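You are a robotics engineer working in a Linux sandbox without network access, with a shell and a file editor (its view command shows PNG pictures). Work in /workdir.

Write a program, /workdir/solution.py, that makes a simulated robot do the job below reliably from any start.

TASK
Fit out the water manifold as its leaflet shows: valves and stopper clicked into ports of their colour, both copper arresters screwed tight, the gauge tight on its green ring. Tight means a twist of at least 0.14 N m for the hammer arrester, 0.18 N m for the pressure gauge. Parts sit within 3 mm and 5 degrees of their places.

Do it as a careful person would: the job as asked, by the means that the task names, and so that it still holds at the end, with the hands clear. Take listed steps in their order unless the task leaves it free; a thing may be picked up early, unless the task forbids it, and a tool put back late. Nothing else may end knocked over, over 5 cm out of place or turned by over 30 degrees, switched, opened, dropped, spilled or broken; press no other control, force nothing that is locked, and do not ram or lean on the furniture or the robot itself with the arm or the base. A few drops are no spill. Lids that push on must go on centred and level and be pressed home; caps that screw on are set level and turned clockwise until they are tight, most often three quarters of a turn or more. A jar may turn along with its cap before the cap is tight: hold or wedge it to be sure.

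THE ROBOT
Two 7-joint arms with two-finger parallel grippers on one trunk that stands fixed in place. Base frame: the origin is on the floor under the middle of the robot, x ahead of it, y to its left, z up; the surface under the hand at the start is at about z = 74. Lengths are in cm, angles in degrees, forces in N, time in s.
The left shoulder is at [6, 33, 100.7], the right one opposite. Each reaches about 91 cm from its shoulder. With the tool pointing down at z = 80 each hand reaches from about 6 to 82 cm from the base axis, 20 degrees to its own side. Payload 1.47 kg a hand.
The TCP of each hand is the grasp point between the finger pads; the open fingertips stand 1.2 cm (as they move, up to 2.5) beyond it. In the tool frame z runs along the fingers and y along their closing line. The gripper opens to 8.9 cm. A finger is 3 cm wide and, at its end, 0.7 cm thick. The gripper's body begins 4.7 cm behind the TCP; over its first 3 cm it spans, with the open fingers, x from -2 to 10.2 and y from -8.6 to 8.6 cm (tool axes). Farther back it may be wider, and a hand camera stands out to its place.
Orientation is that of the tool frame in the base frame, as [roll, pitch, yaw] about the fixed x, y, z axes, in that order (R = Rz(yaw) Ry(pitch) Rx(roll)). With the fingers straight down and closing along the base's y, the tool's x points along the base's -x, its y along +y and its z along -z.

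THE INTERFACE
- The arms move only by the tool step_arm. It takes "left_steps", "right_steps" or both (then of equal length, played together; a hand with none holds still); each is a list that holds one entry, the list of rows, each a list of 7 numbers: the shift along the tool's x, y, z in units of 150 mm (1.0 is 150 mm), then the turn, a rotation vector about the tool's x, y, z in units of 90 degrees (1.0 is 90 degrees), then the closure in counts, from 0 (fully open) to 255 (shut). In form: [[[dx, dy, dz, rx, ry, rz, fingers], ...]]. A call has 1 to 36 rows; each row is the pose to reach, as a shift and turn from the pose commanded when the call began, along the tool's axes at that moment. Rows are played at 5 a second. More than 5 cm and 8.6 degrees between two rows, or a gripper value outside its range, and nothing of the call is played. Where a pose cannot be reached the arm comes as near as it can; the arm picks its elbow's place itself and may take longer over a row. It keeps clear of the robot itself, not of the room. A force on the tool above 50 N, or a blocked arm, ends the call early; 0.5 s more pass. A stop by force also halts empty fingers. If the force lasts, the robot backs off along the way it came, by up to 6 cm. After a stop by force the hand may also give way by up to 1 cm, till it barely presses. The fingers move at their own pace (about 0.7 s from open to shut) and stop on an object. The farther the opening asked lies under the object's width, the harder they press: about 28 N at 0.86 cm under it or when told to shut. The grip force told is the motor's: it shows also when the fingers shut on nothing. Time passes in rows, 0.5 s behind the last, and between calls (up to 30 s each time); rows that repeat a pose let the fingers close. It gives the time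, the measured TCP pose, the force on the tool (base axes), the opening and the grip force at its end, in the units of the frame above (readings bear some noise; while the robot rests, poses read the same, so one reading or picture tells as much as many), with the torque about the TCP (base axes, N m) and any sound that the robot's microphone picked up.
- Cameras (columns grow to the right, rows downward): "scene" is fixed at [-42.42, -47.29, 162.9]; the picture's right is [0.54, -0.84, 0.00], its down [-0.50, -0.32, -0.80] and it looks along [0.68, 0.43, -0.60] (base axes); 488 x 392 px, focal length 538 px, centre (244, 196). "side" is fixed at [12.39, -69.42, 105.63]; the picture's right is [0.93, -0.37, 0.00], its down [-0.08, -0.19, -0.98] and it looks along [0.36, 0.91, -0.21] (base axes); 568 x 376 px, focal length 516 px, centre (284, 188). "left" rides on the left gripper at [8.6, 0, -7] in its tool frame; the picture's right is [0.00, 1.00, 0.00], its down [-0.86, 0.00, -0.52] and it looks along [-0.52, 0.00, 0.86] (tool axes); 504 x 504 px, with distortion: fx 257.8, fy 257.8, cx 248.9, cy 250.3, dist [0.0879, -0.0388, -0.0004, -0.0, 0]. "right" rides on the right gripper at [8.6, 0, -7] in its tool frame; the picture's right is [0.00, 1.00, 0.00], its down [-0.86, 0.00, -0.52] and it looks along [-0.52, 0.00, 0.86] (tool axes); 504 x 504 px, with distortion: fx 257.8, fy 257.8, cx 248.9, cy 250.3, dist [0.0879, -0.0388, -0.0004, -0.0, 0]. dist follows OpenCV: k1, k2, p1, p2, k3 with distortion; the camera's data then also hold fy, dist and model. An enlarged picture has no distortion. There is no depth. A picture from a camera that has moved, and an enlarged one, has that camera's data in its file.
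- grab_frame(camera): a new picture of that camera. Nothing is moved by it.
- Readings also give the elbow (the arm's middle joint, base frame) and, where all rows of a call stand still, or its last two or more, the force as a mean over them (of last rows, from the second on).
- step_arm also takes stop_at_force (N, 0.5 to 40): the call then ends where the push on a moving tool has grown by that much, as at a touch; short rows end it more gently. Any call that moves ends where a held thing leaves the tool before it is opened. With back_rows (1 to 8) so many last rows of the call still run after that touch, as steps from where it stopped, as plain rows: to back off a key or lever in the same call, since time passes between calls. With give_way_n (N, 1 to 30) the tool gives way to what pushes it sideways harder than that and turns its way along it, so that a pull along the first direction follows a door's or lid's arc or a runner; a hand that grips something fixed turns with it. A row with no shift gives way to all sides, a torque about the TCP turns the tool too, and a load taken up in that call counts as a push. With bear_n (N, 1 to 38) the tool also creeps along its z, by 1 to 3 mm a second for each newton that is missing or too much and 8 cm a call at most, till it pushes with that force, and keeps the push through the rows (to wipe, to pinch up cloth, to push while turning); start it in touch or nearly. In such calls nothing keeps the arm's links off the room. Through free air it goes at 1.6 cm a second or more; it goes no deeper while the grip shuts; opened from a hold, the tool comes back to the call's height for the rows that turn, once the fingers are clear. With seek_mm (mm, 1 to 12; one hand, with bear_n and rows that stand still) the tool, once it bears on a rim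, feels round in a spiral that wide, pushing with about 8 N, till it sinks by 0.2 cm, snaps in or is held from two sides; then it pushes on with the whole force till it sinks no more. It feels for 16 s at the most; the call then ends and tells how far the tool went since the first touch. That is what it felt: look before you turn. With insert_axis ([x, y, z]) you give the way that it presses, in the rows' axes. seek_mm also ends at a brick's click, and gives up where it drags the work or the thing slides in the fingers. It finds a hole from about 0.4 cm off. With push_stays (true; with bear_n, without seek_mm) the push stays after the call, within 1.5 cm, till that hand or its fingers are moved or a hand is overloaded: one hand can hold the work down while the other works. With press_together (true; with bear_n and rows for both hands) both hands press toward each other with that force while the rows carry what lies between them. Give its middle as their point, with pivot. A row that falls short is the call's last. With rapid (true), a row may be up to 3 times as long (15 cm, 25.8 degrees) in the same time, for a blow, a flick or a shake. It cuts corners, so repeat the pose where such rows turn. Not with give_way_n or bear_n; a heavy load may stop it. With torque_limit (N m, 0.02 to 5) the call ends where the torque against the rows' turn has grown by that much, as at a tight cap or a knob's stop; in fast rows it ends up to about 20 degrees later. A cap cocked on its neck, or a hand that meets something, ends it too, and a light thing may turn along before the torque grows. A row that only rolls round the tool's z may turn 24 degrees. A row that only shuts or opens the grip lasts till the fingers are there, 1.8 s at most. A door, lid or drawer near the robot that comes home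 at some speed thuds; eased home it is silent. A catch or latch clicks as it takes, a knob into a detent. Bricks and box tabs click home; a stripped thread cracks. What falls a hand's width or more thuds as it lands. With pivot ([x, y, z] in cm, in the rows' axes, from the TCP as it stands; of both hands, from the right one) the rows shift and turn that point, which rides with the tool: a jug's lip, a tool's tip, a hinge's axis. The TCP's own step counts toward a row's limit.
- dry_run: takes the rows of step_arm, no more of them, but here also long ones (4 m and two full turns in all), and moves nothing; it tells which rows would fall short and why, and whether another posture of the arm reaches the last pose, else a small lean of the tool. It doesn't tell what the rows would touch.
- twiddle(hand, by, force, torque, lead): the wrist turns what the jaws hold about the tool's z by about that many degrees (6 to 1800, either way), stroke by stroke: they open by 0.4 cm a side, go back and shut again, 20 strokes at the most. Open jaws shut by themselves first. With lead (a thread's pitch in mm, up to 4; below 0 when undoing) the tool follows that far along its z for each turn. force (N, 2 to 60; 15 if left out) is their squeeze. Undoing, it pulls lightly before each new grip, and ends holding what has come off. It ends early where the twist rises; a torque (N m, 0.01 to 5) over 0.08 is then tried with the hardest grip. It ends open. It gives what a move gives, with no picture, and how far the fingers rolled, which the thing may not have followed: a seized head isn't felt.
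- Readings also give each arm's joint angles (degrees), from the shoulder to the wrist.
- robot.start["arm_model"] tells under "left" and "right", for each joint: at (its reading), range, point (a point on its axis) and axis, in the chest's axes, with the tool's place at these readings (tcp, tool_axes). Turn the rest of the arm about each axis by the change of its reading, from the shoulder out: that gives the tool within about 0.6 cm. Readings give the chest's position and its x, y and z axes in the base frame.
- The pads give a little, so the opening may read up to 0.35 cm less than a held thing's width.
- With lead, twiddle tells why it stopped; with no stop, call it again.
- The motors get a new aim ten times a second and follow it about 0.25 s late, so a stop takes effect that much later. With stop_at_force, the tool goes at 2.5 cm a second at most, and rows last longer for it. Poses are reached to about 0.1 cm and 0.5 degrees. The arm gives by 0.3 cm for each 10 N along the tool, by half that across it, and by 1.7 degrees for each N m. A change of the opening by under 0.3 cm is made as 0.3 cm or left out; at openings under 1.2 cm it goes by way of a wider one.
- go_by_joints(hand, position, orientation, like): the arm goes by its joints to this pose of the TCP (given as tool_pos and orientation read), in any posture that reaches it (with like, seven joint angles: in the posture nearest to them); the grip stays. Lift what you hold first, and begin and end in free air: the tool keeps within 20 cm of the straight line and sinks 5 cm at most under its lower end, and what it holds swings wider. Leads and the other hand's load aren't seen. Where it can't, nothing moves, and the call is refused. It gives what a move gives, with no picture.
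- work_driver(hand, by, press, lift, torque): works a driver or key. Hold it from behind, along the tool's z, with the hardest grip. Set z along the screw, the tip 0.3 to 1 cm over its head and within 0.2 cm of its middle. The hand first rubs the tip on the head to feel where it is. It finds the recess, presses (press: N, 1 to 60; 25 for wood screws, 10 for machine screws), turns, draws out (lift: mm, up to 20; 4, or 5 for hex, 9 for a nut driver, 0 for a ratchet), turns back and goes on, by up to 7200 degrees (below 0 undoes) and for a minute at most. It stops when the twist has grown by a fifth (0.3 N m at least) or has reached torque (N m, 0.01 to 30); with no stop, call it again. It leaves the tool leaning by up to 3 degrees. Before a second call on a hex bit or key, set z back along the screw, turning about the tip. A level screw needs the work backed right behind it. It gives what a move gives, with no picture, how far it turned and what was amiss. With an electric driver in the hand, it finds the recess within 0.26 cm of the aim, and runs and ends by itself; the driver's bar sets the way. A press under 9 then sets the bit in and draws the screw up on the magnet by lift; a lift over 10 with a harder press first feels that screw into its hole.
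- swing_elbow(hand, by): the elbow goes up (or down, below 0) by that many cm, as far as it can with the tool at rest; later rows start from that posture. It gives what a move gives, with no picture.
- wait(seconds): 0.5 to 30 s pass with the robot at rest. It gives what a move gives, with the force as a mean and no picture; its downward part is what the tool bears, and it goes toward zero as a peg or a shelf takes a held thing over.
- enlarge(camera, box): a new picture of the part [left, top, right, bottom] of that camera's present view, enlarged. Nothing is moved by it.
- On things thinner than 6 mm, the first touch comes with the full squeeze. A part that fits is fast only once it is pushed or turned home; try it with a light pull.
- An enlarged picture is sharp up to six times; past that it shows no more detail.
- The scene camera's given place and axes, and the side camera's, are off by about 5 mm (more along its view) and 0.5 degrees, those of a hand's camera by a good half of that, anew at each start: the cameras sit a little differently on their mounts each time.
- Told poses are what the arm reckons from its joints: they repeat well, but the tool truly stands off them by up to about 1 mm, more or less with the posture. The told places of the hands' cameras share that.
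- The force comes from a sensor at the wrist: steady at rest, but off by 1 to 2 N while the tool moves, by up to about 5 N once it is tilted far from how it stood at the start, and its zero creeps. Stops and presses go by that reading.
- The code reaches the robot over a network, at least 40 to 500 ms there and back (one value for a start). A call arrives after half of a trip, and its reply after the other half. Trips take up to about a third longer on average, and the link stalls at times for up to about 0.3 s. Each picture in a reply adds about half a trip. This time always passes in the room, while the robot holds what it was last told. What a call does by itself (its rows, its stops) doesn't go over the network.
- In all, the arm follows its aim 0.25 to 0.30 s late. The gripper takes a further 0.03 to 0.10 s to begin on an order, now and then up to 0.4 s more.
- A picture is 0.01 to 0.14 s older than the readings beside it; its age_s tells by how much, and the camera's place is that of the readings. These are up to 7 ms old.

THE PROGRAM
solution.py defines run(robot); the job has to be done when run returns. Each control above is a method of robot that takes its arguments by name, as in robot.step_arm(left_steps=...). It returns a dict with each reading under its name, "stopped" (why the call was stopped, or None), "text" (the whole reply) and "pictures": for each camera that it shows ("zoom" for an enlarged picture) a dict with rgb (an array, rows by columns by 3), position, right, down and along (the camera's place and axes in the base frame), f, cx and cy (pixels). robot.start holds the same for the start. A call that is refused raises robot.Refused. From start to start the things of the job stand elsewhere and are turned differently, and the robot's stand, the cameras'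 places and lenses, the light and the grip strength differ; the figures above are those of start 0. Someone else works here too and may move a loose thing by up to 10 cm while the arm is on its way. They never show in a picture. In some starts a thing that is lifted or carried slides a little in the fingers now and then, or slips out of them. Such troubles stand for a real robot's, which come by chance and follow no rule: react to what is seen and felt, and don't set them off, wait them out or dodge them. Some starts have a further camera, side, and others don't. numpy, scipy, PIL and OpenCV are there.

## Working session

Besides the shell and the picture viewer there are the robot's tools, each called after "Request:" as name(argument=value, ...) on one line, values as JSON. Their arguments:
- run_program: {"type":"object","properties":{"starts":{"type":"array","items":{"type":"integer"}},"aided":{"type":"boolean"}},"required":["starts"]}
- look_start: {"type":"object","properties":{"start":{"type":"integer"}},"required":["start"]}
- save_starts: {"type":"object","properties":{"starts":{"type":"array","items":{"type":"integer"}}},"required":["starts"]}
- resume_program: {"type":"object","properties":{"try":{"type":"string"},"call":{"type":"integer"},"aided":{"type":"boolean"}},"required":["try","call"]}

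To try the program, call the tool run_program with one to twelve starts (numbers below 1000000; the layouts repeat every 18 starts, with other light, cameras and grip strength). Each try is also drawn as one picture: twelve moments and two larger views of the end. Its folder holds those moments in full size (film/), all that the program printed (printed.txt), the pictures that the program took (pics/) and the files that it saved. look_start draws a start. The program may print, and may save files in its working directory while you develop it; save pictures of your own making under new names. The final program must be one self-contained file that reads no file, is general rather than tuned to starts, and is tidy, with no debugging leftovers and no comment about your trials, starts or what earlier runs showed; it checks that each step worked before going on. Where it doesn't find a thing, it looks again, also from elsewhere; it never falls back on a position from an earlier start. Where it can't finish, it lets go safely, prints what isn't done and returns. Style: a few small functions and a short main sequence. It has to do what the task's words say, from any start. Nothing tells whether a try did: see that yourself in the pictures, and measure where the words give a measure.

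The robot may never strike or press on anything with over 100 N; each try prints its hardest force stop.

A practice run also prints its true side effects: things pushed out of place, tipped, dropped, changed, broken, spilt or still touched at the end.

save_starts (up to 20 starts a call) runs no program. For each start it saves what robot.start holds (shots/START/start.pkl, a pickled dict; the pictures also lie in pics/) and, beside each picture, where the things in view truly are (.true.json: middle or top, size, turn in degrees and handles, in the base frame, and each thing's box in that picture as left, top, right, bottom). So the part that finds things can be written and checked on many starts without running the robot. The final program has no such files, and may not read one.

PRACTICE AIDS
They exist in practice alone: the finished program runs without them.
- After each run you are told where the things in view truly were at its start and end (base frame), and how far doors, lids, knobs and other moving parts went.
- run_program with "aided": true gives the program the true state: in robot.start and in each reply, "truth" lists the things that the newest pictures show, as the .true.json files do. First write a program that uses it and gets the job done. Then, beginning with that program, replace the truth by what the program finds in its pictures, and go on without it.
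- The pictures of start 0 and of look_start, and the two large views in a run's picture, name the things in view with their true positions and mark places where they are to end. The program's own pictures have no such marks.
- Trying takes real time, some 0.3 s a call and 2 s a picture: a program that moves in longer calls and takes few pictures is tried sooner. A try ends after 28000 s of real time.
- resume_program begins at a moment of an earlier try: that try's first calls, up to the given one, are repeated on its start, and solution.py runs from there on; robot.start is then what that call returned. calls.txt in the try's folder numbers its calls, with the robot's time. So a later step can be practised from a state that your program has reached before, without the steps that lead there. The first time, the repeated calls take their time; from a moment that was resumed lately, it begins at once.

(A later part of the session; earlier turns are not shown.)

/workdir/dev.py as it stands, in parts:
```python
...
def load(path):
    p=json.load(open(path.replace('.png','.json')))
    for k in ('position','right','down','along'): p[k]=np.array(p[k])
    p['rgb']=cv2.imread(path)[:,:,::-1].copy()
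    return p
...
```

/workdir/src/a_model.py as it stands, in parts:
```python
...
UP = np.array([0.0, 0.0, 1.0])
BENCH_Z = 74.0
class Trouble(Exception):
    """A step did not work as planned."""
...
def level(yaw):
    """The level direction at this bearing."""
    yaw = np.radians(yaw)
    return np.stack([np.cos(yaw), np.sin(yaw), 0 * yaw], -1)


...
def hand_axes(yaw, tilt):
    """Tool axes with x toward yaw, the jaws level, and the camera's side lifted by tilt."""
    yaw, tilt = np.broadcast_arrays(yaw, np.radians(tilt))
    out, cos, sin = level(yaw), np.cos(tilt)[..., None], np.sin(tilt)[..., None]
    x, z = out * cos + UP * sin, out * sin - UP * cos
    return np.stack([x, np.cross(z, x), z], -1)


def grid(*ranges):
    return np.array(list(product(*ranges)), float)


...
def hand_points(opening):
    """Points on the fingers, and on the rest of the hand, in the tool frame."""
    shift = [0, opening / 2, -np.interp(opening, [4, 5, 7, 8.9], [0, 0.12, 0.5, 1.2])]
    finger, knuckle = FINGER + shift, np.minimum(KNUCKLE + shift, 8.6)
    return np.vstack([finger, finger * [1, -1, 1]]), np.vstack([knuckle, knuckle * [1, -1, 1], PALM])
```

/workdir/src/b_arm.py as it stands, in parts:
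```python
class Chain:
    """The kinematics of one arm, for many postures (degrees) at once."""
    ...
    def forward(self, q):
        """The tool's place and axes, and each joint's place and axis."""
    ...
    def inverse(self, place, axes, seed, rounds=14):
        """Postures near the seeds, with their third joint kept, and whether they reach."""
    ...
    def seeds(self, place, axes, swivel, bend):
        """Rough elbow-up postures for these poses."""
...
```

```bash
cd /workdir/src
cat >> b_arm.py <<'EOF'


class Arm:
    """One arm with its hand and camera."""

    def __init__(self, robot, side, bench):
        self.robot, self.side, self.bench = robot, side, bench
        self.chain = Chain(robot.start, side)
        self.other, self.load, self.opening = None, np.zeros((0, 3)), OPEN
        self.note(robot.start)
        self.lens = robot.start["pictures"][side]
        self.eye = (self.lens["position"] - self.place) @ self.axes
        self.eye_axes = self.axes.T @ np.column_stack([self.lens[k] for k in ("right", "down", "along")])
        self.eye_error = np.zeros(6)

    def note(self, reply, aim=None):
        """Takes the readings, and keeps the commanded pose that later rows start from."""
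        read = lambda name: np.array(reply[f"{self.side}_{name}"], float)
        self.place, self.q, self.width = read("tool_pos"), read("joint angles"), read("width")
        self.axes = Rotation.from_euler("xyz", read("orientation"), degrees=True).as_matrix()
        self.force, self.torque = read("force"), read("ft_torque")
        self.stopped, self.heard = reply["stopped"], str(reply.get("heard") or "")
        self.aim = (self.place, self.axes) if aim is None or self.stopped else aim

    def move(self, place=None, axes=None, opening=None, pace=2.5, turn=8.0, rest=0, **options):
        """A straight move. Returns whether it ran to its end."""
        from_place, from_axes = self.aim
        place, axes = from_place if place is None else place, from_axes if axes is None else axes
        self.opening = self.opening if opening is None else opening
        shift = (place - from_place) @ from_axes
        spin = Rotation.from_matrix(from_axes.T @ axes).as_rotvec(degrees=True)
        count = int(np.clip(np.ceil(max(np.linalg.norm(shift) / pace, np.linalg.norm(spin) / turn)), 1, 30))
        closure = int(round(255 * (1 - self.opening / OPEN)))
        rows = [[*(shift * k / 15).tolist(), *(spin * k / 90).tolist(), closure]
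                for k in np.minimum(np.arange(1, count + rest + 1) / count, 1)]
        reply = self.robot.step_arm(**{f"{self.side}_steps": [rows]}, **options)
        self.note(reply, None if "bear_n" in options else (place, axes))
        return not self.stopped

    def limb_room(self, q):
        """How far the arm keeps from the room and from the other arm."""
        limb = self.chain.limb(q)
        others = np.vstack([self.other.chain.limb(self.other.q[None])[0], self.other.place])
        apart = np.linalg.norm(limb[:, :, None] - others, axis=-1).min((1, 2))
        return np.minimum(self.bench.room_gap(limb).min(1) - LIMB_RADIUS, apart - 16)

    def room(self, q):
        """How far the arm, the hand and its load keep from everything."""
        place, axes = self.chain.forward(q)[:2]
        hand = placed(np.vstack([*hand_points(self.width), self.load])[::3], place, axes)
        return np.minimum(self.limb_room(q) + 2, self.bench.gap(hand))

    def postures(self, place, axes):
        """The best posture for each pose and its cost, which is infinite where none will do."""
        best, cost = np.zeros((len(place), 7)), np.full(len(place), np.inf)
        for swivel, bend in ((0, 50), (35, 50), (-35, 50), (0, -45)) if len(place) else ():
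            q, reached = self.chain.inverse(place, axes, self.chain.seeds(place, axes, swivel, bend))
            room = self.limb_room(q)
            strain = abs(swivel) + 10 * np.maximum(3 - room, 0) + np.maximum(np.abs(q[:, 4]) - 70, 0)
            strain += 2 * np.maximum(np.abs(q[:, 6]) - 150, 0) + 2 * np.maximum(50 - q[:, 3], 0)
            better = reached & (room > 0) & (strain < cost)
            best[better], cost[better] = q[better], strain[better]
        return best, cost

    def detour(self, starts, ends, margin):
        """The tool's way between postures; infinite where it comes too near to anything or sags."""
        starts, ends = np.broadcast_arrays(starts, ends)
        path = np.linspace(starts, ends, 13, axis=1)
        tcp = self.chain.forward(path.reshape(-1, 7))[0].reshape(len(path), -1, 3)
        stray = np.linalg.norm(tcp - np.linspace(tcp[:, 0], tcp[:, -1], 13, axis=1), axis=2).max(1)
        good = (stray < 14) & (tcp[:, :, 2].min(1) > tcp[:, [0, -1], 2].min(1) - 3.5)
        if good.any():
            good[good] = self.room(path[good].reshape(-1, 7)).reshape(-1, 13).min(1) > margin
        length = np.linalg.norm(np.diff(tcp, axis=1), axis=2).sum(1) + np.abs(ends - starts).max(1) / 10
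        return np.where(good, length, np.inf)

    def route(self, goal):
        """Postures that lead to the goal with room to spare."""
        ends = np.array([self.q, goal])
        margin = min(1.5, self.room(ends).min() - 0.3)
        if np.isfinite(self.detour(ends[:1], ends[1:], margin)[0]):
            return [goal]
        noise = np.random.default_rng(0).normal(size=(80, 7)) * [0.7, 1, 0.5, 1, 1, 1, 1]
        for stops, spread in product((1, 2), (8, 16, 32)):
            vias = [np.clip(q + spread * noise, *self.chain.limits * 0.96) for q in np.linspace(*ends, stops + 2)[1:-1]]
            length = sum(self.detour(a, b, margin) for a, b in zip([ends[:1], *vias], [*vias, ends[1:]]))
            if np.isfinite(length.min()):
                return [via[length.argmin()] for via in vias] + [goal]
        raise Trouble("no clear way for the arm")

    def travel(self, goal):
        for q in self.route(goal):
            place, axes = (v[0] for v in self.chain.forward(q[None])[:2])
            angles = Rotation.from_matrix(axes).as_euler("xyz", degrees=True)
            self.note(self.robot.go_by_joints(hand=self.side, position=place.tolist(), orientation=angles.tolist(),
                                              like=q.tolist()), (place, axes))
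            if self.stopped:
                raise Trouble(self.stopped)

    def park(self):
        """Folds the arm up in front of its shoulder."""
        ahead, yaw = grid((20, 24, 28), (0, 30, -30)).T
        place = self.chain.shoulder * [1, 1, 0] + ahead[:, None] * level(0) + (BENCH_Z + 44) * UP
        q, cost = self.postures(place, hand_axes(yaw, 0))
        self.travel(q[np.argmin(cost + ahead + np.abs(yaw))])

    def picture(self, target, radius):
        """An enlarged picture round the target from where the hand is."""
        local = ((target - self.place) @ self.axes - self.eye) @ self.eye_axes
        centre = self.lens["f"] * local[:2] / local[2] + [self.lens["cx"], self.lens["cy"]]
        size = np.array(self.lens["rgb"].shape[1::-1])
        half = int(np.clip(self.lens["f"] * radius / local[2], 42, size.min() / 2))
        centre = np.clip(centre.astype(int), half, size - half)
        box = [*(centre - half).tolist(), *(centre + half).tolist()]
        return View(self.robot.enlarge(camera=self.side, box=box)["pictures"]["zoom"], self.eye_error)

    def look(self, target, radius, count=2, turning=0.0):
        """Pictures of the target from different sides; turning asks for different turns of the hand too."""
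        self.move(opening=OPEN)
        around, slant, yaw, tilt = grid(range(0, 360, 30), (18, 30), range(0, 360, 30), range(-30, 61, 15)).T
        sight, axes = hand_axes(around, slant)[..., 2], hand_axes(yaw, tilt)
        local = np.einsum("ni,nij->nj", sight, axes) @ self.eye_axes
        framed = (np.abs(local[:, :2] / local[:, 2:] - [0, -0.35]) < [0.4, 0.16]).all(1)
        sight, axes, slant, yaw = sight[framed], axes[framed], slant[framed], yaw[framed]
        q, cost = self.postures(target - max(2.3 * radius, 24) * sight - axes @ self.eye, axes)
        cost[self.room(q) < 1.9] = np.inf
        views, sameness = [], np.zeros(len(q))
        for _ in range(count):
            best = np.argmin(cost + 3 * slant + np.abs(q - self.q).max(1) + sameness)
            if not np.isfinite(cost[best]):
                raise Trouble("no place to look from")
            self.travel(q[best])
            views.append(self.picture(target, radius))
            parallax = np.degrees(np.linalg.norm(sight - sight[best], axis=1))
            sameness += 12 * np.maximum(33 - parallax, 0) + turning * np.maximum(level(yaw) @ level(yaw[best]), 0)
        return views
EOF
cat >> a_model.py <<'EOF'


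OPEN = 8.88
LIMB_RADIUS = 6.5
WALL_Y = 40.4
LEAFLET_FOOT, LEAFLET_LEAN, LEAFLET_TOP = 9.5, 0.7, 26.5


def placed(points, place, axes):
    """The points as each of these poses carries them."""
    return points @ np.swapaxes(axes, -1, -2) + place[..., None, :]


class Bench:
    """The manifold's frame, and what the arms must keep clear of."""

    def __init__(self):
        self.origin, self.yaw, self.solids, self.columns = None, 0.0, [], []

    def place(self, local):
        return self.origin + local @ Rotation.from_euler("z", -self.yaw, degrees=True).as_matrix()

    def room_gap(self, points):
        """Each point's distance from the bench top, the wall and the leaflet."""
        local = (points - self.origin) @ Rotation.from_euler("z", self.yaw, degrees=True).as_matrix()
        x, y, z = np.moveaxis(local, -1, 0)
        leaflet = np.maximum((LEAFLET_FOOT + LEAFLET_LEAN * z - x) / np.hypot(1, LEAFLET_LEAN), z - LEAFLET_TOP)
        return np.minimum(np.minimum(z, WALL_Y - y), leaflet)

    def gap(self, points, cap=2.0):
        """The least distance of each set of points from anything, up to cap. Things reach down to the bench."""
        gaps = np.minimum(self.room_gap(points), cap)
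        for centre, yaw, half, rounding in self.solids + self.columns:
            reach = np.hypot(*half) + rounding + cap
            near = (points[..., 2] < centre[2] + cap) & (np.abs(points[..., 0] - centre[0]) < reach)
            offset = points[near] - centre
            outside = np.maximum(np.abs(offset @ np.column_stack([level(yaw), level(yaw + 90)])) - half, 0)
            beside, above = np.hypot(*outside.T) - rounding, offset[:, 2]
            gaps[near] = np.minimum(gaps[near], np.maximum(beside, above))
        return gaps.min(-1)
EOF
cd ..; cat > d1.py <<'EOF'
import pickle,time
class View:
    def __init__(s,pic,err): s.pic=pic
def run(robot):
    tr={}
    b=[t for t in robot.start['truth'] if t['name']=='valve block']
    bench=Bench(); 
    bench.origin=np.array([b[0]['centre'][0]+17.7,b[0]['centre'][1]-8.9,74.]) if b else np.array([51,9.6,74.])
    L,R=Arm(robot,'left',bench),Arm(robot,'right',bench); L.other,R.other=R,L
    bench.columns=[(a.chain.shoulder+8*UP,0,(0,0),7.5) for a in (L,R)]
    bench.solids=[(bench.origin+[-8,0,9],0,(22,45),0)]
    log=[]
    orig=robot.enlarge
    class Rb:
        start=robot.start; Refused=robot.Refused
        def step_arm(s,**k): return robot.step_arm(**k)
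        def go_by_joints(s,**k):
            r=robot.go_by_joints(**k); q=np.array(r[k['hand']+'_joint angles'])
            print('go',k['hand'],r['time'],np.round(k['position']),np.round(k['like']).astype(int).tolist(),'dq',np.abs(q-k['like']).max().round(1),'dp',np.abs(np.array(r[k['hand']+'_tool_pos'])-k['position']).max().round(2),r['stopped'] or '')
            return r
        def enlarge(s,**k):
            r=orig(**k); log.append(dict(tag=tag,hand=k['camera'],box=k['box'],pic=r['pictures']['zoom'],truth=r.get('truth')))
            for t in r.get('truth',[]): tr[(t['name'],tuple(t['centre']))]=t
            return r
    L.robot=R.robot=rb=Rb()
    tag='start'
    rb.enlarge(camera='left',box=[0,0,504,504]); rb.enlarge(camera='right',box=[0,0,504,504])
    t0=time.process_time()
    def attempt(f,*a,**k):
        try: f(*a,**k)
        except (Trouble,robot.Refused) as e: print('FAIL',tag,e)
    attempt(L.park)
    for A in (R,L):
        tag='calib'; attempt(A.look,bench.origin+3*UP,15,5,turning=300)
        for y in ((-30,-12,6) if A is R else (6,24,35)):
            for x in (-20,-2):
                tag=('tile',x,y); attempt(A.look,bench.origin+[x,y,1.3],12,3 if y==6 else 2)
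        for t in list(tr.values()):
            if any(k in t['name'] for k in ('cartridge','stopper','arrester','ring','gauge')) and (t['centre'][1]-bench.origin[1]>3)==(A is L):
                tag=('part',t['name'],t['centre']); attempt(A.look,np.array(t['centre']),7,2)
        tag='park'; attempt(A.park)
    for l in log: l['pic']=dict(l['pic'],rgb=cv2.imencode('.png',l['pic']['rgb'])[1])
    pickle.dump(dict(log=log,truth=list(tr.values()),origin=bench.origin,start={k:v for k,v in robot.start.items()}),open('data.pkl','wb'))
    print('cpu',time.process_time()-t0,len(log))
EOF
cat src/a_model.py src/b_arm.py d1.py > solution.py
cat > fake.py <<'EOF'
"""kinematic stand-in for quick offline checks"""
import pickle,numpy as np
from scipy.spatial.transform import Rotation
class Fake:
    class Refused(Exception): pass
    def __init__(s,n,G):
        s.start=pickle.load(open(f'shots/{n}/start.pkl','rb')); s.r=dict(s.start); s.G=G
        import json,glob
        s.start['truth']=[t for f in glob.glob(f'shots/{n}/pics/*.true.json') for t in json.load(open(f))['things']]
        s.ch={h:G['Chain'](s.start,h) for h in ('left','right')}
    def put(s,h,p,R,q):
        s.r=dict(s.r); s.r[h+'_tool_pos']=list(p); s.r[h+'_orientation']=list(Rotation.from_matrix(R).as_euler('xyz',degrees=True)); s.r[h+'_joint angles']=list(q); return s.r
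    def go_by_joints(s,hand,position,orientation,like):
        s.r['time']+=1.2+np.abs(np.array(like)-s.r[hand+'_joint angles']).max()/52
        return s.put(hand,position,Rotation.from_euler('xyz',orientation,degrees=True).as_matrix(),like)
    def step_arm(s,**k): return s.r
    def enlarge(s,camera,box): return dict(s.r,pictures=dict(zoom=s.start['pictures'][camera]),truth=s.start['truth'])
EOF
cat > t2.py <<'EOF'
import sys
from fake import Fake
G={}; exec(open('solution.py').read(),G)
for n in map(int,sys.argv[1:]): print('==',n); G['run'](Fake(n,G))
EOF
python3 t2.py 0 | head -70; python3 t2.py 4 6 10 12 16 | grep -v ^go
```

```text
== 0
go left 4.057527535279616 [ 26.  33. 118.] [0, -47, 0, 119, 0, 108, 0] dq 0.0 dp 0.0 
go right 6.567142919895 [ 45.   2. 103.] [42, 9, 0, 96, 0, 75, -78] dq 0.0 dp 0.0 
go right 9.361332541434688 [ 53.  -0. 103.] [35, 19, 0, 82, 0, 79, 5] dq 0.0 dp 0.0 
go right 12.181560732979648 [ 46.   1. 102.] [34, 8, 0, 99, 16, 72, 89] dq 0.0 dp 0.0 
go right 14.668522339187968 [ 44.  16. 103.] [53, 30, 0, 66, 0, 84, 23] dq 0.0 dp 0.0 
go right 19.230580597883314 [ 43.  15. 102.] [55, 13, 0, 95, -7, 58, -152] dq 0.0 dp 0.0 
go right 21.10781455261245 [ 41. -16.  93.] [19, -6, 0, 129, 12, 67, -137] dq 0.0 dp 0.0 
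go right 22.72847977917794 [ 32. -31.  93.] [-2, -27, 0, 148, 7, 73, -155] dq 0.0 dp 0.0 
go right 24.328514900927885 [ 48. -25.  95.] [11, -7, 0, 128, 0, 59, -139] dq 0.0 dp 0.0 
go right 26.147721825047785 [ 60. -22.  93.] [6, 21, 0, 96, 15, 70, -120] dq 0.0 dp 0.0 
go right 27.710803705721545 [42. -9. 91.] [22, 10, 0, 115, 24, 76, -138] dq 0.0 dp 0.0 
go right 29.458272790375787 [31. -2. 95.] [51, -13, 0, 134, 0, 59, -129] dq 0.0 dp 0.0 
go right 31.053103931867515 [48. -7. 95.] [32, 6, 0, 113, 0, 61, -118] dq 0.0 dp 0.0 
go right 32.82363000055762 [61. -8. 93.] [19, 30, 0, 84, 16, 70, -107] dq 0.0 dp 0.0 
go right 34.400841864875 [42.  9. 91.] [39, 27, 0, 92, 29, 75, -122] dq 0.0 dp 0.0 
go right 36.1562794854644 [31. 16. 95.] [63, 16, 0, 101, 0, 64, -117] dq 0.0 dp 0.0 
go right 39.06310130074964 [38. 17. 95.] [61, 39, 0, 63, -7, 91, -29] dq 0.0 dp 0.0 
go right 40.56634178167676 [49. 16. 95.] [48, 38, 0, 67, 0, 75, -42] dq 0.0 dp 0.0 
go right 42.60053504173637 [53.  4. 91.] [32, 19, 0, 108, 39, 43, -85] dq 0.0 dp 0.0 
go right 44.818961368567614 [47.  9. 95.] [49, 16, 0, 103, -14, 52, -123] dq 0.0 dp 0.0 
go right 46.51494795818988 [37. -6. 88.] [37, 5, 0, 124, 10, 63, -149] dq 0.0 dp 0.0 
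go right 48.21507076293234 [ 36. -24.  88.] [11, -14, 0, 145, 11, 61, -146] dq 0.0 dp 0.0 
go right 49.83544700836628 [ 46. -13.  90.] [13, 7, 0, 123, 32, 64, -125] dq 0.0 dp 0.0 
go right 51.65604670013089 [52.  1. 93.] [36, 20, 0, 97, 0, 63, -114] dq 0.0 dp 0.0 
go right 53.29353362523753 [ 48. -13.  89.] [20, 11, 0, 115, 13, 64, -136] dq 0.0 dp 0.0 
go right 54.79498402471616 [ 44. -27.  89.] [5, 0, 0, 129, 9, 64, -150] dq 0.0 dp 0.0 
go right 56.465039999425386 [34. -7. 88.] [29, 2, 0, 131, 28, 66, -137] dq 0.0 dp 0.0 
go right 58.13340398525111 [34.  9. 89.] [52, 17, 0, 106, 13, 66, -134] dq 0.0 dp 0.0 
go right 59.65149435222022 [48. -3. 91.] [35, 11, 0, 112, 0, 56, -145] dq 0.0 dp 0.0 
go right 61.30428680200332 [ 49. -20.  89.] [12, 9, 0, 118, 11, 65, -144] dq 0.0 dp 0.0 
go right 62.77200691734565 [42. -8. 89.] [23, 14, 0, 115, 25, 73, -139] dq 0.0 dp 0.0 
go right 64.40117240289531 [42.  8. 90.] [45, 26, 0, 92, 11, 73, -139] dq 0.0 dp 0.0 
go right 68.281567701807 [ 26. -33. 118.] [0, -47, 0, 119, 0, 108, 0] dq 0.0 dp 0.0 
go left 70.21261234828881 [ 41.   8. 103.] [35, -9, 0, 116, 0, 72, -25] dq 0.0 dp 0.0 
go left 72.91083865084892 [ 49.  15. 103.] [23, -2, 0, 110, 0, 73, 53] dq 0.0 dp 0.0 
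go left 75.8976120550965 [ 41.   9. 102.] [30, -21, 0, 132, 9, 56, 146] dq 0.0 dp 0.0 
go left 82.32409983020312 [ 62.   4. 101.] [23, 49, 0, 37, 12, 103, -126] dq 0.0 dp 0.0 
go left 85.27423642403764 [ 61.  10. 102.] [27, 41, 0, 48, -8, 104, -35] dq 0.0 dp 0.0 
go left 88.13988019634905 [43. 21. 93.] [10, -9, 0, 134, 16, 61, -118] dq 0.0 dp 0.0 
go left 89.90255438039354 [32. 11. 95.] [39, -24, 0, 144, 0, 60, -141] dq 0.0 dp 0.0 
go left 92.5175655880702 [24. 29. 88.] [-34, -40, 0, 171, 36, 80, -141] dq 0.0 dp 0.0 
go left 94.34786747251499 [45. 27. 91.] [-6, -8, 0, 139, 36, 59, -117] dq 0.0 dp 0.0 
go left 96.23291208622305 [53. 15. 95.] [21, 8, 0, 111, 0, 61, -99] dq 0.0 dp 0.0 
go left 98.12720625214097 [62. 23. 88.] [-5, 43, 0, 74, 35, 92, -134] dq 0.0 dp 0.0 
go left 100.49743060462842 [42. 35. 93.] [-10, -11, 0, 135, 12, 66, -136] dq 0.0 dp 0.0 
go left 102.49862488720856 [27. 41. 95.] [-21, -53, 0, 161, 0, 72, -141] dq 0.0 dp 0.0 
go left 104.49522115576433 [46. 37. 95.] [-6, -12, 0, 133, 0, 59, -126] dq 0.0 dp 0.0 
go left 106.26903195483045 [56. 38. 95.] [-6, 8, 0, 111, 0, 61, -96] dq 0.0 dp 0.0 
go left 108.58446774823476 [28. 42. 95.] [-21, -50, 0, 160, 0, 70, -51] dq 0.0 dp 0.0 
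go left 110.69548991756756 [24. 43. 95.] [-12, -65, 0, 167, -15, 75, -99] dq 0.0 dp 0.0 
go left 112.9925283236523 [42. 40. 95.] [-12, -19, 0, 140, 0, 59, -42] dq 0.0 dp 0.0 
go left 115.34756361243753 [54. 40. 95.] [-10, 15, 0, 100, 5, 79, 18] dq 0.0 dp 0.0 
go left 117.2935435254708 [41. 15. 91.] [27, -11, 0, 138, 0, 53, 57] dq 0.0 dp 0.0 
go left 118.82472103012387 [36. 23. 92.] [10, -23, 0, 148, 16, 61, 61] dq 0.0 dp 0.0 
go left 120.46755334620264 [51. 38. 91.] [-6, 0, 0, 127, 0, 53, 54] dq 0.0 dp 0.0 
go left 122.30218754090049 [38. 36. 89.] [1, -29, 0, 160, -19, 43, 75] dq 0.0 dp 0.0 
go left 123.60211583400107 [40. 33. 89.] [6, -24, 0, 156, -20, 44, 80] dq 0.0 dp 0.0 
go left 125.26067964275882 [29. 36. 89.] [5, -46, 0, 168, -17, 61, 104] dq 0.0 dp 0.0 
go left 126.93235663075458 [30. 19. 91.] [30, -36, 0, 158, 0, 58, 120] dq 0.0 dp 0.0 
go left 128.93644391733278 [20. 14. 88.] [65, -15, 0, 148, -12, 75, 161] dq 0.0 dp 0.0 
go left 130.46586156672802 [33.  8. 89.] [48, -5, 0, 134, -11, 62, 144] dq 0.0 dp 0.0 
go left 132.1264737134779 [48.  8. 89.] [36, 15, 0, 110, -13, 64, 133] dq 0.0 dp 0.0 
go left 133.6579840934891 [53. 25. 88.] [22, 16, 0, 114, -31, 66, 128] dq 0.0 dp 0.0 
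go left 135.44781041141297 [54. 35. 91.] [-3, 5, 0, 120, 0, 54, 117] dq 0.0 dp 0.0 
go left 138.90578067884485 [ 26.  33. 118.] [0, -47, 0, 119, 0, 108, 0] dq 0.0 dp 0.0 
cpu 2.580179363 64
== 4
cpu 2.7477170440000003 64
== 6
cpu 2.445568541 64
== 10
cpu 2.558995641 64
== 12
cpu 2.4991938929999993 64
== 16
cpu 2.432423808000001 64
```

Request:
run_program(starts=[18,19,20,21,22,23,24,25,26], aided=true)

```text
start 18: the program ran to its end; ended at 222 s after 152 calls; force stops 1, the hardest at 50 N; side effects: none; picture: runs/016_start18/film.png
truly, at the start (base frame, cm): sealing ring middle [30.8, -13.1, 74.4], turned 144.0 degrees; valve cartridge middle [40.9, 19.7, 75.4], turned -76.0 degrees; valve cartridge middle [44.1, -2.5, 77.1], turned -22.0 degrees; valve cartridge middle [38.8, -16.1, 75.3], turned 87.0 degrees; blanking stopper middle [48.5, 41.6, 75.2], turned 160.0 degrees; valve cartridge middle [36.5, 42.7, 75.3], turned 47.0 degrees; valve cartridge middle [23.8, 24.2, 75.4], turned 159.0 degrees; valve cartridge middle [27.1, 1.6, 75.4], turned -24.0 degrees; valve cartridge middle [40.7, 14.4, 75.3], turned 157.0 degrees; hammer arrester middle [43.1, -9.8, 75.3], turned -137.0 degrees; hammer arrester middle [53.1, 36.3, 75.3], turned -84.0 degrees; pressure gauge middle [35.1, 0.8, 76.2], turned -156.0 degrees; valve block middle [33.3, 18.5, 75.0], turned -90.0 degrees; green mailer left inner wall middle [40.0, -34.1, 74.1], turned to 0.0 degrees (shut 90.0, open 0.0); green mailer left wall top middle [40.0, -37.5, 74.1], turned to 0.0 degrees (shut 90.0, open 0.0); key tin middle [55.0, -34.0, 74.8], turned -87.0 degrees
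truly, at the end (base frame, cm): sealing ring middle [30.8, -13.1, 74.4], turned 144.0 degrees; valve cartridge middle [40.9, 19.7, 75.4], turned -76.0 degrees; valve cartridge middle [44.1, -2.5, 77.1], turned -22.0 degrees; valve cartridge middle [38.8, -16.1, 75.3], turned 87.0 degrees; blanking stopper middle [48.5, 41.6, 75.2], turned 160.0 degrees; valve cartridge middle [36.5, 42.7, 75.3], turned 47.0 degrees; valve cartridge middle [23.8, 24.2, 75.4], turned 159.0 degrees; valve cartridge middle [27.1, 1.6, 75.4], turned -24.0 degrees; valve cartridge middle [40.7, 14.4, 75.3], turned 157.0 degrees; hammer arrester middle [43.1, -9.8, 75.3], turned -137.0 degrees; hammer arrester middle [53.1, 36.3, 75.3], turned -84.0 degrees; pressure gauge middle [35.1, 0.8, 76.2], turned -156.0 degrees
truly, parts that move: green mailer left inner wall turns from 90 (shut) to 0 (open) degrees: 0 at the start, 0 to 0 on the way, 0 at the end; green mailer left wall top turns from 90 (shut) to 0 (open) degrees: 0 at the start, 0 to 0 on the way, 0 at the end; green mailer left outer wall turns from 90 (shut) to 0 (open) degrees: -0 at the start, -0 to -0 on the way, -0 at the end; green mailer left front ear turns from 90 (shut) to 0 (open) degrees: -0 at the start, -0 to -0 on the way, -0 at the end; green mailer left back ear turns from 90 (shut) to 0 (open) degrees: 0 at the start, 0 to 0 on the way, 0 at the end; green mailer left lid wing turns from 90 (shut) to 0 (open) degrees: 0 at the start, 0 to 0 on the way, 0 at the end
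 127.0 [ 41.   9. 102.] [31, -20, 0, 132, 9, 56, 146] dq 2.5 dp 0.05 
go left 134.0 [ 62.   4. 101.] [23, 50, 0, 36, 12, 103, -125] dq 5.5 dp 0.04 
go left 137.6 [ 61.  10. 102.] [27, 41, 0, 47, -8, 104, -35] dq 0.7 dp 0.04 
go left 142.5 [43. 21. 93.] [10, -9, 0, 134, 16, 61, -118] dq 1.5 dp 0.02 
go left 145.6 [32. 11. 95.] [39, -24, 0, 144, 0, 60, -141] dq 0.1 dp 0.04 
go left 148.9 [24. 29. 88.] [-34, -40, 0, 171, 36, 80, -141] dq 1.2 dp 0.01 
go left 152.7 [45. 27. 91.] [-6, -8, 0, 138, 36, 59, -117] dq 1.3 dp 0.07 
go left 155.3 [53. 15. 95.] [21, 8, 0, 110, 0, 61, -99] dq 2.2 dp 0.03 
go left 158.9 [54. 21. 95.] [16, 18, 0, 96, -4, 81, -13] dq 1.0 dp 0.06 
go left 163.0 [34. 37. 95.] [-8, -37, 0, 153, 0, 64, -68] dq 1.1 dp 0.03 
go left 165.5 [24. 38. 95.] [-16, -65, 0, 166, 0, 80, -106] dq 0.4 dp 0.03 
go left 169.1 [38. 35. 93.] [-12, -30, 0, 154, 18, 53, -82] dq 1.1 dp 0.1 
go left 171.7 [53. 41. 95.] [-10, 3, 0, 117, 0, 60, -70] dq 2.9 dp 0.1 
go left 175.6 [30. 40. 95.] [-17, -46, 0, 158, 0, 68, -17] dq 24.4 dp 10.23 stopped (left hand): the force on the tool passed its limit at 50 N (the readings are from after the stop); the commanded pose is now the measured one
FAIL ('tile', -20, 35) stopped (left hand): the force on the tool passed its limit at 50 N (the readings are from after the stop); the commanded pose is now the measured one
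go left 178.0 [41. 40. 95.] [-12, -19, 0, 140, 0, 59, -42] dq 0.5 dp 0.09 
go left 181.7 [54. 39. 95.] [-10, 15, 0, 100, 5, 80, 18] dq 2.7 dp 0.04 
go left 185.4 [41. 15. 91.] [27, -11, 0, 138, 0, 53, 57] dq 0.6 dp 0.04 
go left 187.5 [36. 23. 92.] [10, -23, 0, 148, 16, 61, 61] dq 0.5 dp 0.03 
go left 190.9 [42. 37. 91.] [-6, -16, 0, 144, 0, 53, 84] dq 0.8 dp 0.03 
go left 193.3 [52. 32. 89.] [6, 0, 0, 133, -20, 43, 80] dq 6.9 dp 0.05 
go left 196.7 [40. 33. 89.] [6, -24, 0, 156, -20, 44, 80] dq 0.4 dp 0.05 
go left 198.9 [29. 36. 89.] [5, -46, 0, 168, -17, 61, 104] dq 1.7 dp 0.06 
go left 202.6 [30. 19. 91.] [30, -36, 0, 158, 0, 58, 120] dq 0.2 dp 0.04 
go left 205.2 [20. 14. 88.] [65, -15, 0, 148, -13, 75, 161] dq 0.5 dp 0.02 
go left 208.6 [33.  8. 89.] [48, -4, 0, 134, -11, 62, 144] dq 8.8 dp 0.03 
go left 210.8 [48.  8. 89.] [36, 15, 0, 110, -13, 65, 133] dq 0.2 dp 0.04 
go left 214.2 [53. 25. 88.] [22, 16, 0, 114, -31, 66, 128] dq 0.6 dp 0.13 
go left 217.3 [54. 35. 91.] [-3, 5, 0, 120, 0, 54, 117] dq 7.8 dp 0.09 
go left 222.2 [ 26.  33. 118.] [0, -47, 0, 118, 0, 108, 0] dq 0.1 dp 0.02 
cpu 3.626995852 62

start 19: the program ran to its end; ended at 195 s after 146 calls; force stops 0; side effects: none; picture: runs/016_start19/film.png
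truly, at the start (base frame, cm): sealing ring middle [41.9, -8.5, 74.4], turned -89.0 degrees; valve cartridge middle [54.5, 35.2, 75.4], turned -41.0 degrees; valve cartridge middle [39.7, 32.5, 75.3], turned 71.0 degrees; valve cartridge middle [33.2, -2.1, 75.3], turned -144.0 degrees; blanking stopper middle [50.0, 41.5, 75.2], turned 161.0 degrees; valve cartridge middle [46.2, 24.4, 75.5], turned -166.0 degrees; valve cartridge middle [48.3, -1.2, 76.2], turned -16.0 degrees; valve cartridge middle [41.1, 43.5, 75.4], turned -144.0 degrees; valve cartridge middle [31.2, 22.9, 75.3], turned 173.0 degrees; hammer arrester middle [41.4, 1.5, 77.9], turned -100.0 degrees; hammer arrester middle [48.9, -15.3, 75.3], turned -119.0 degrees; pressure gauge middle [34.3, -10.8, 76.2], turned 47.0 degrees; valve block middle [38.3, 18.5, 75.0], turned -90.0 degrees; green mailer left inner wall middle [45.0, -34.1, 74.1], turned to 0.0 degrees (shut 90.0, open 0.0); leaflet middle [78.1, 16.1, 87.3], turned -91.0 degrees; green mailer left wall top middle [45.0, -37.5, 74.1], turned to 0.0 degrees (shut 90.0, open 0.0)
truly, at the end (base frame, cm): sealing ring middle [41.9, -8.5, 74.4], turned -89.0 degrees; valve cartridge middle [54.5, 35.2, 75.4], turned -41.0 degrees; valve cartridge middle [39.7, 32.5, 75.3], turned 71.0 degrees; valve cartridge middle [33.2, -2.1, 75.3], turned -144.0 degrees; blanking stopper middle [50.0, 41.5, 75.2], turned 161.0 degrees; valve cartridge middle [46.2, 24.4, 75.5], turned -166.0 degrees; valve cartridge middle [48.3, -1.2, 76.2], turned -16.0 degrees; valve cartridge middle [41.1, 43.5, 75.4], turned -144.0 degrees; valve cartridge middle [31.2, 22.9, 75.3], turned 173.0 degrees; hammer arrester middle [41.4, 1.5, 77.9],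 turned -100.0 degrees; hammer arrester middle [48.9, -15.3, 75.3], turned -119.0 degrees; pressure gauge middle [34.3, -10.8, 76.2], turned 47.0 degrees
truly, parts that move: green mailer left inner wall turns from 90 (shut) to 0 (open) degrees: 0 at the start, 0 to 0 on the way, 0 at the end; green mailer left wall top turns from 90 (shut) to 0 (open) degrees: 0 at the start, 0 to 0 on the way, 0 at the end; green mailer left outer wall turns from 90 (shut) to 0 (open) degrees: -0 at the start, -0 to -0 on the way, -0 at the end; green mailer left front ear turns from 90 (shut) to 0 (open) degrees: -0 at the start, -0 to -0 on the way, -0 at the end; green mailer left back ear turns from 90 (shut) to 0 (open) degrees: 0 at the start, 0 to 0 on the way, 0 at the end
 [37, 2, 0, 107, -15, 65, -107] dq 3.5 dp 0.03 
go left 123.5 [ 61.  12. 103.] [21, 23, 0, 77, 0, 80, -39] dq 1.2 dp 0.08 
go left 127.3 [45. 16. 95.] [24, -7, 0, 129, 0, 59, -96] dq 4.2 dp 0.07 
go left 129.3 [32. 26. 93.] [5, -34, 0, 154, 15, 67, -121] dq 0.5 dp 0.02 
go left 131.6 [43. 29. 88.] [-16, -1, 0, 140, 48, 66, -136] dq 4.1 dp 0.71 stopped (left hand): the arm was blocked; the commanded pose is now the measured one
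FAIL ('tile', -20, 6) stopped (left hand): the arm was blocked; the commanded pose is now the measured one
go left 133.8 [50. 27. 91.] [-5, 1, 0, 129, 35, 59, -116] dq 18.9 dp 7.39 stopped (left hand): the arm was blocked; the commanded pose is now the measured one
FAIL ('tile', -2, 6) stopped (left hand): the arm was blocked; the commanded pose is now the measured one
go left 135.9 [47. 35. 93.] [-9, -2, 0, 125, 13, 67, -135] dq 32.0 dp 6.76 stopped (left hand): the arm was blocked; the commanded pose is now the measured one
FAIL ('tile', -20, 24) stopped (left hand): the arm was blocked; the commanded pose is now the measured one
go left 138.9 [62. 29. 95.] [4, 17, 0, 98, 0, 64, -146] dq 0.9 dp 0.06 
go left 141.3 [49. 39. 95.] [-5, -14, 0, 140, -9, 41, -149] dq 3.5 dp 0.07 
go left 144.1 [44. 40. 95.] [-11, -15, 0, 137, 0, 59, -161] dq 0.8 dp 0.06 
go left 149.0 [41. 40. 95.] [-13, -9, 0, 128, 4, 75, 15] dq 3.3 dp 0.05 
go left 152.5 [55. 40. 95.] [-8, 6, 0, 113, 0, 61, 22] dq 5.5 dp 0.02 
go left 155.6 [42. 39. 93.] [-3, -23, 0, 149, -17, 47, 68] dq 1.0 dp 0.05 
go left 159.0 [45. 33. 89.] [5, -13, 0, 147, -20, 42, 80] dq 1.2 dp 0.1 
go left 160.9 [53. 26. 89.] [12, -1, 0, 134, -17, 36, 55] dq 2.5 dp 0.07 
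go left 163.7 [43. 25. 91.] [12, -14, 0, 141, 0, 53, 72] dq 2.6 dp 0.08 
go left 166.4 [33. 28. 91.] [11, -36, 0, 158, 0, 58, 101] dq 1.7 dp 0.11 
go left 170.2 [44. 37. 91.] [-5, -14, 0, 141, 0, 52, 85] dq 0.4 dp 0.12 
go left 172.7 [53. 32. 89.] [6, 2, 0, 130, -20, 43, 80] dq 7.1 dp 0.03 
go left 175.6 [46. 23. 91.] [14, -8, 0, 135, 0, 53, 74] dq 0.6 dp 0.05 
go left 178.2 [41. 14. 89.] [35, -12, 0, 145, -20, 42, 79] dq 2.0 dp 0.08 
go left 182.6 [42. 31. 89.] [9, -20, 0, 152, -20, 44, 83] dq 0.4 dp 0.11 
go left 185.2 [34. 37. 89.] [2, -33, 0, 161, -18, 55, 103] dq 0.9 dp 0.05 
go left 188.2 [35. 21. 91.] [23, -27, 0, 152, 0, 55, 113] dq 0.7 dp 0.06 
go left 190.2 [29. 12. 88.] [59, -12, 0, 146, -29, 64, 136] dq 3.1 dp 0.07 
go left 194.4 [ 26.  33. 118.] [0, -47, 0, 118, 0, 108, 0] dq 0.2 dp 0.04 
cpu 3.5407046689999997 58

start 20: the program ran to its end; ended at 161 s after 155 calls; force stops 0; side effects: none; picture: runs/016_start20/film.png
truly, at the start (base frame, cm): sealing ring middle [52.5, -11.8, 74.4], turned 159.0 degrees; valve cartridge middle [30.9, 13.5, 75.4], turned 47.0 degrees; valve cartridge middle [34.2, 5.1, 75.3], turned 126.0 degrees; valve cartridge middle [48.3, -0.9, 76.2], turned 0.0 degrees; blanking stopper middle [29.5, 21.9, 75.2], turned -142.0 degrees; valve cartridge middle [49.5, 37.9, 75.3], turned 143.0 degrees; valve cartridge middle [48.1, 25.5, 76.2], turned -134.0 degrees; valve cartridge middle [39.9, 42.8, 75.4], turned 1.0 degrees; valve cartridge middle [42.0, -2.5, 75.4], turned 82.0 degrees; hammer arrester middle [28.7, -1.3, 75.2], turned 90.0 degrees; hammer arrester middle [35.4, -9.1, 75.3], turned -91.0 degrees; pressure gauge middle [44.3, -18.5, 76.2], turned 34.0 degrees; valve block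 middle [38.3, 18.5, 75.0], turned -90.0 degrees; green mailer left inner wall middle [45.0, -34.1, 74.1], turned to 0.0 degrees (shut 90.0, open 0.0); green mailer left wall top middle [45.0, -37.5, 74.1], turned to 0.0 degrees (shut 90.0, open 0.0); key tin middle [60.0, -34.0, 74.8], turned -87.0 degrees
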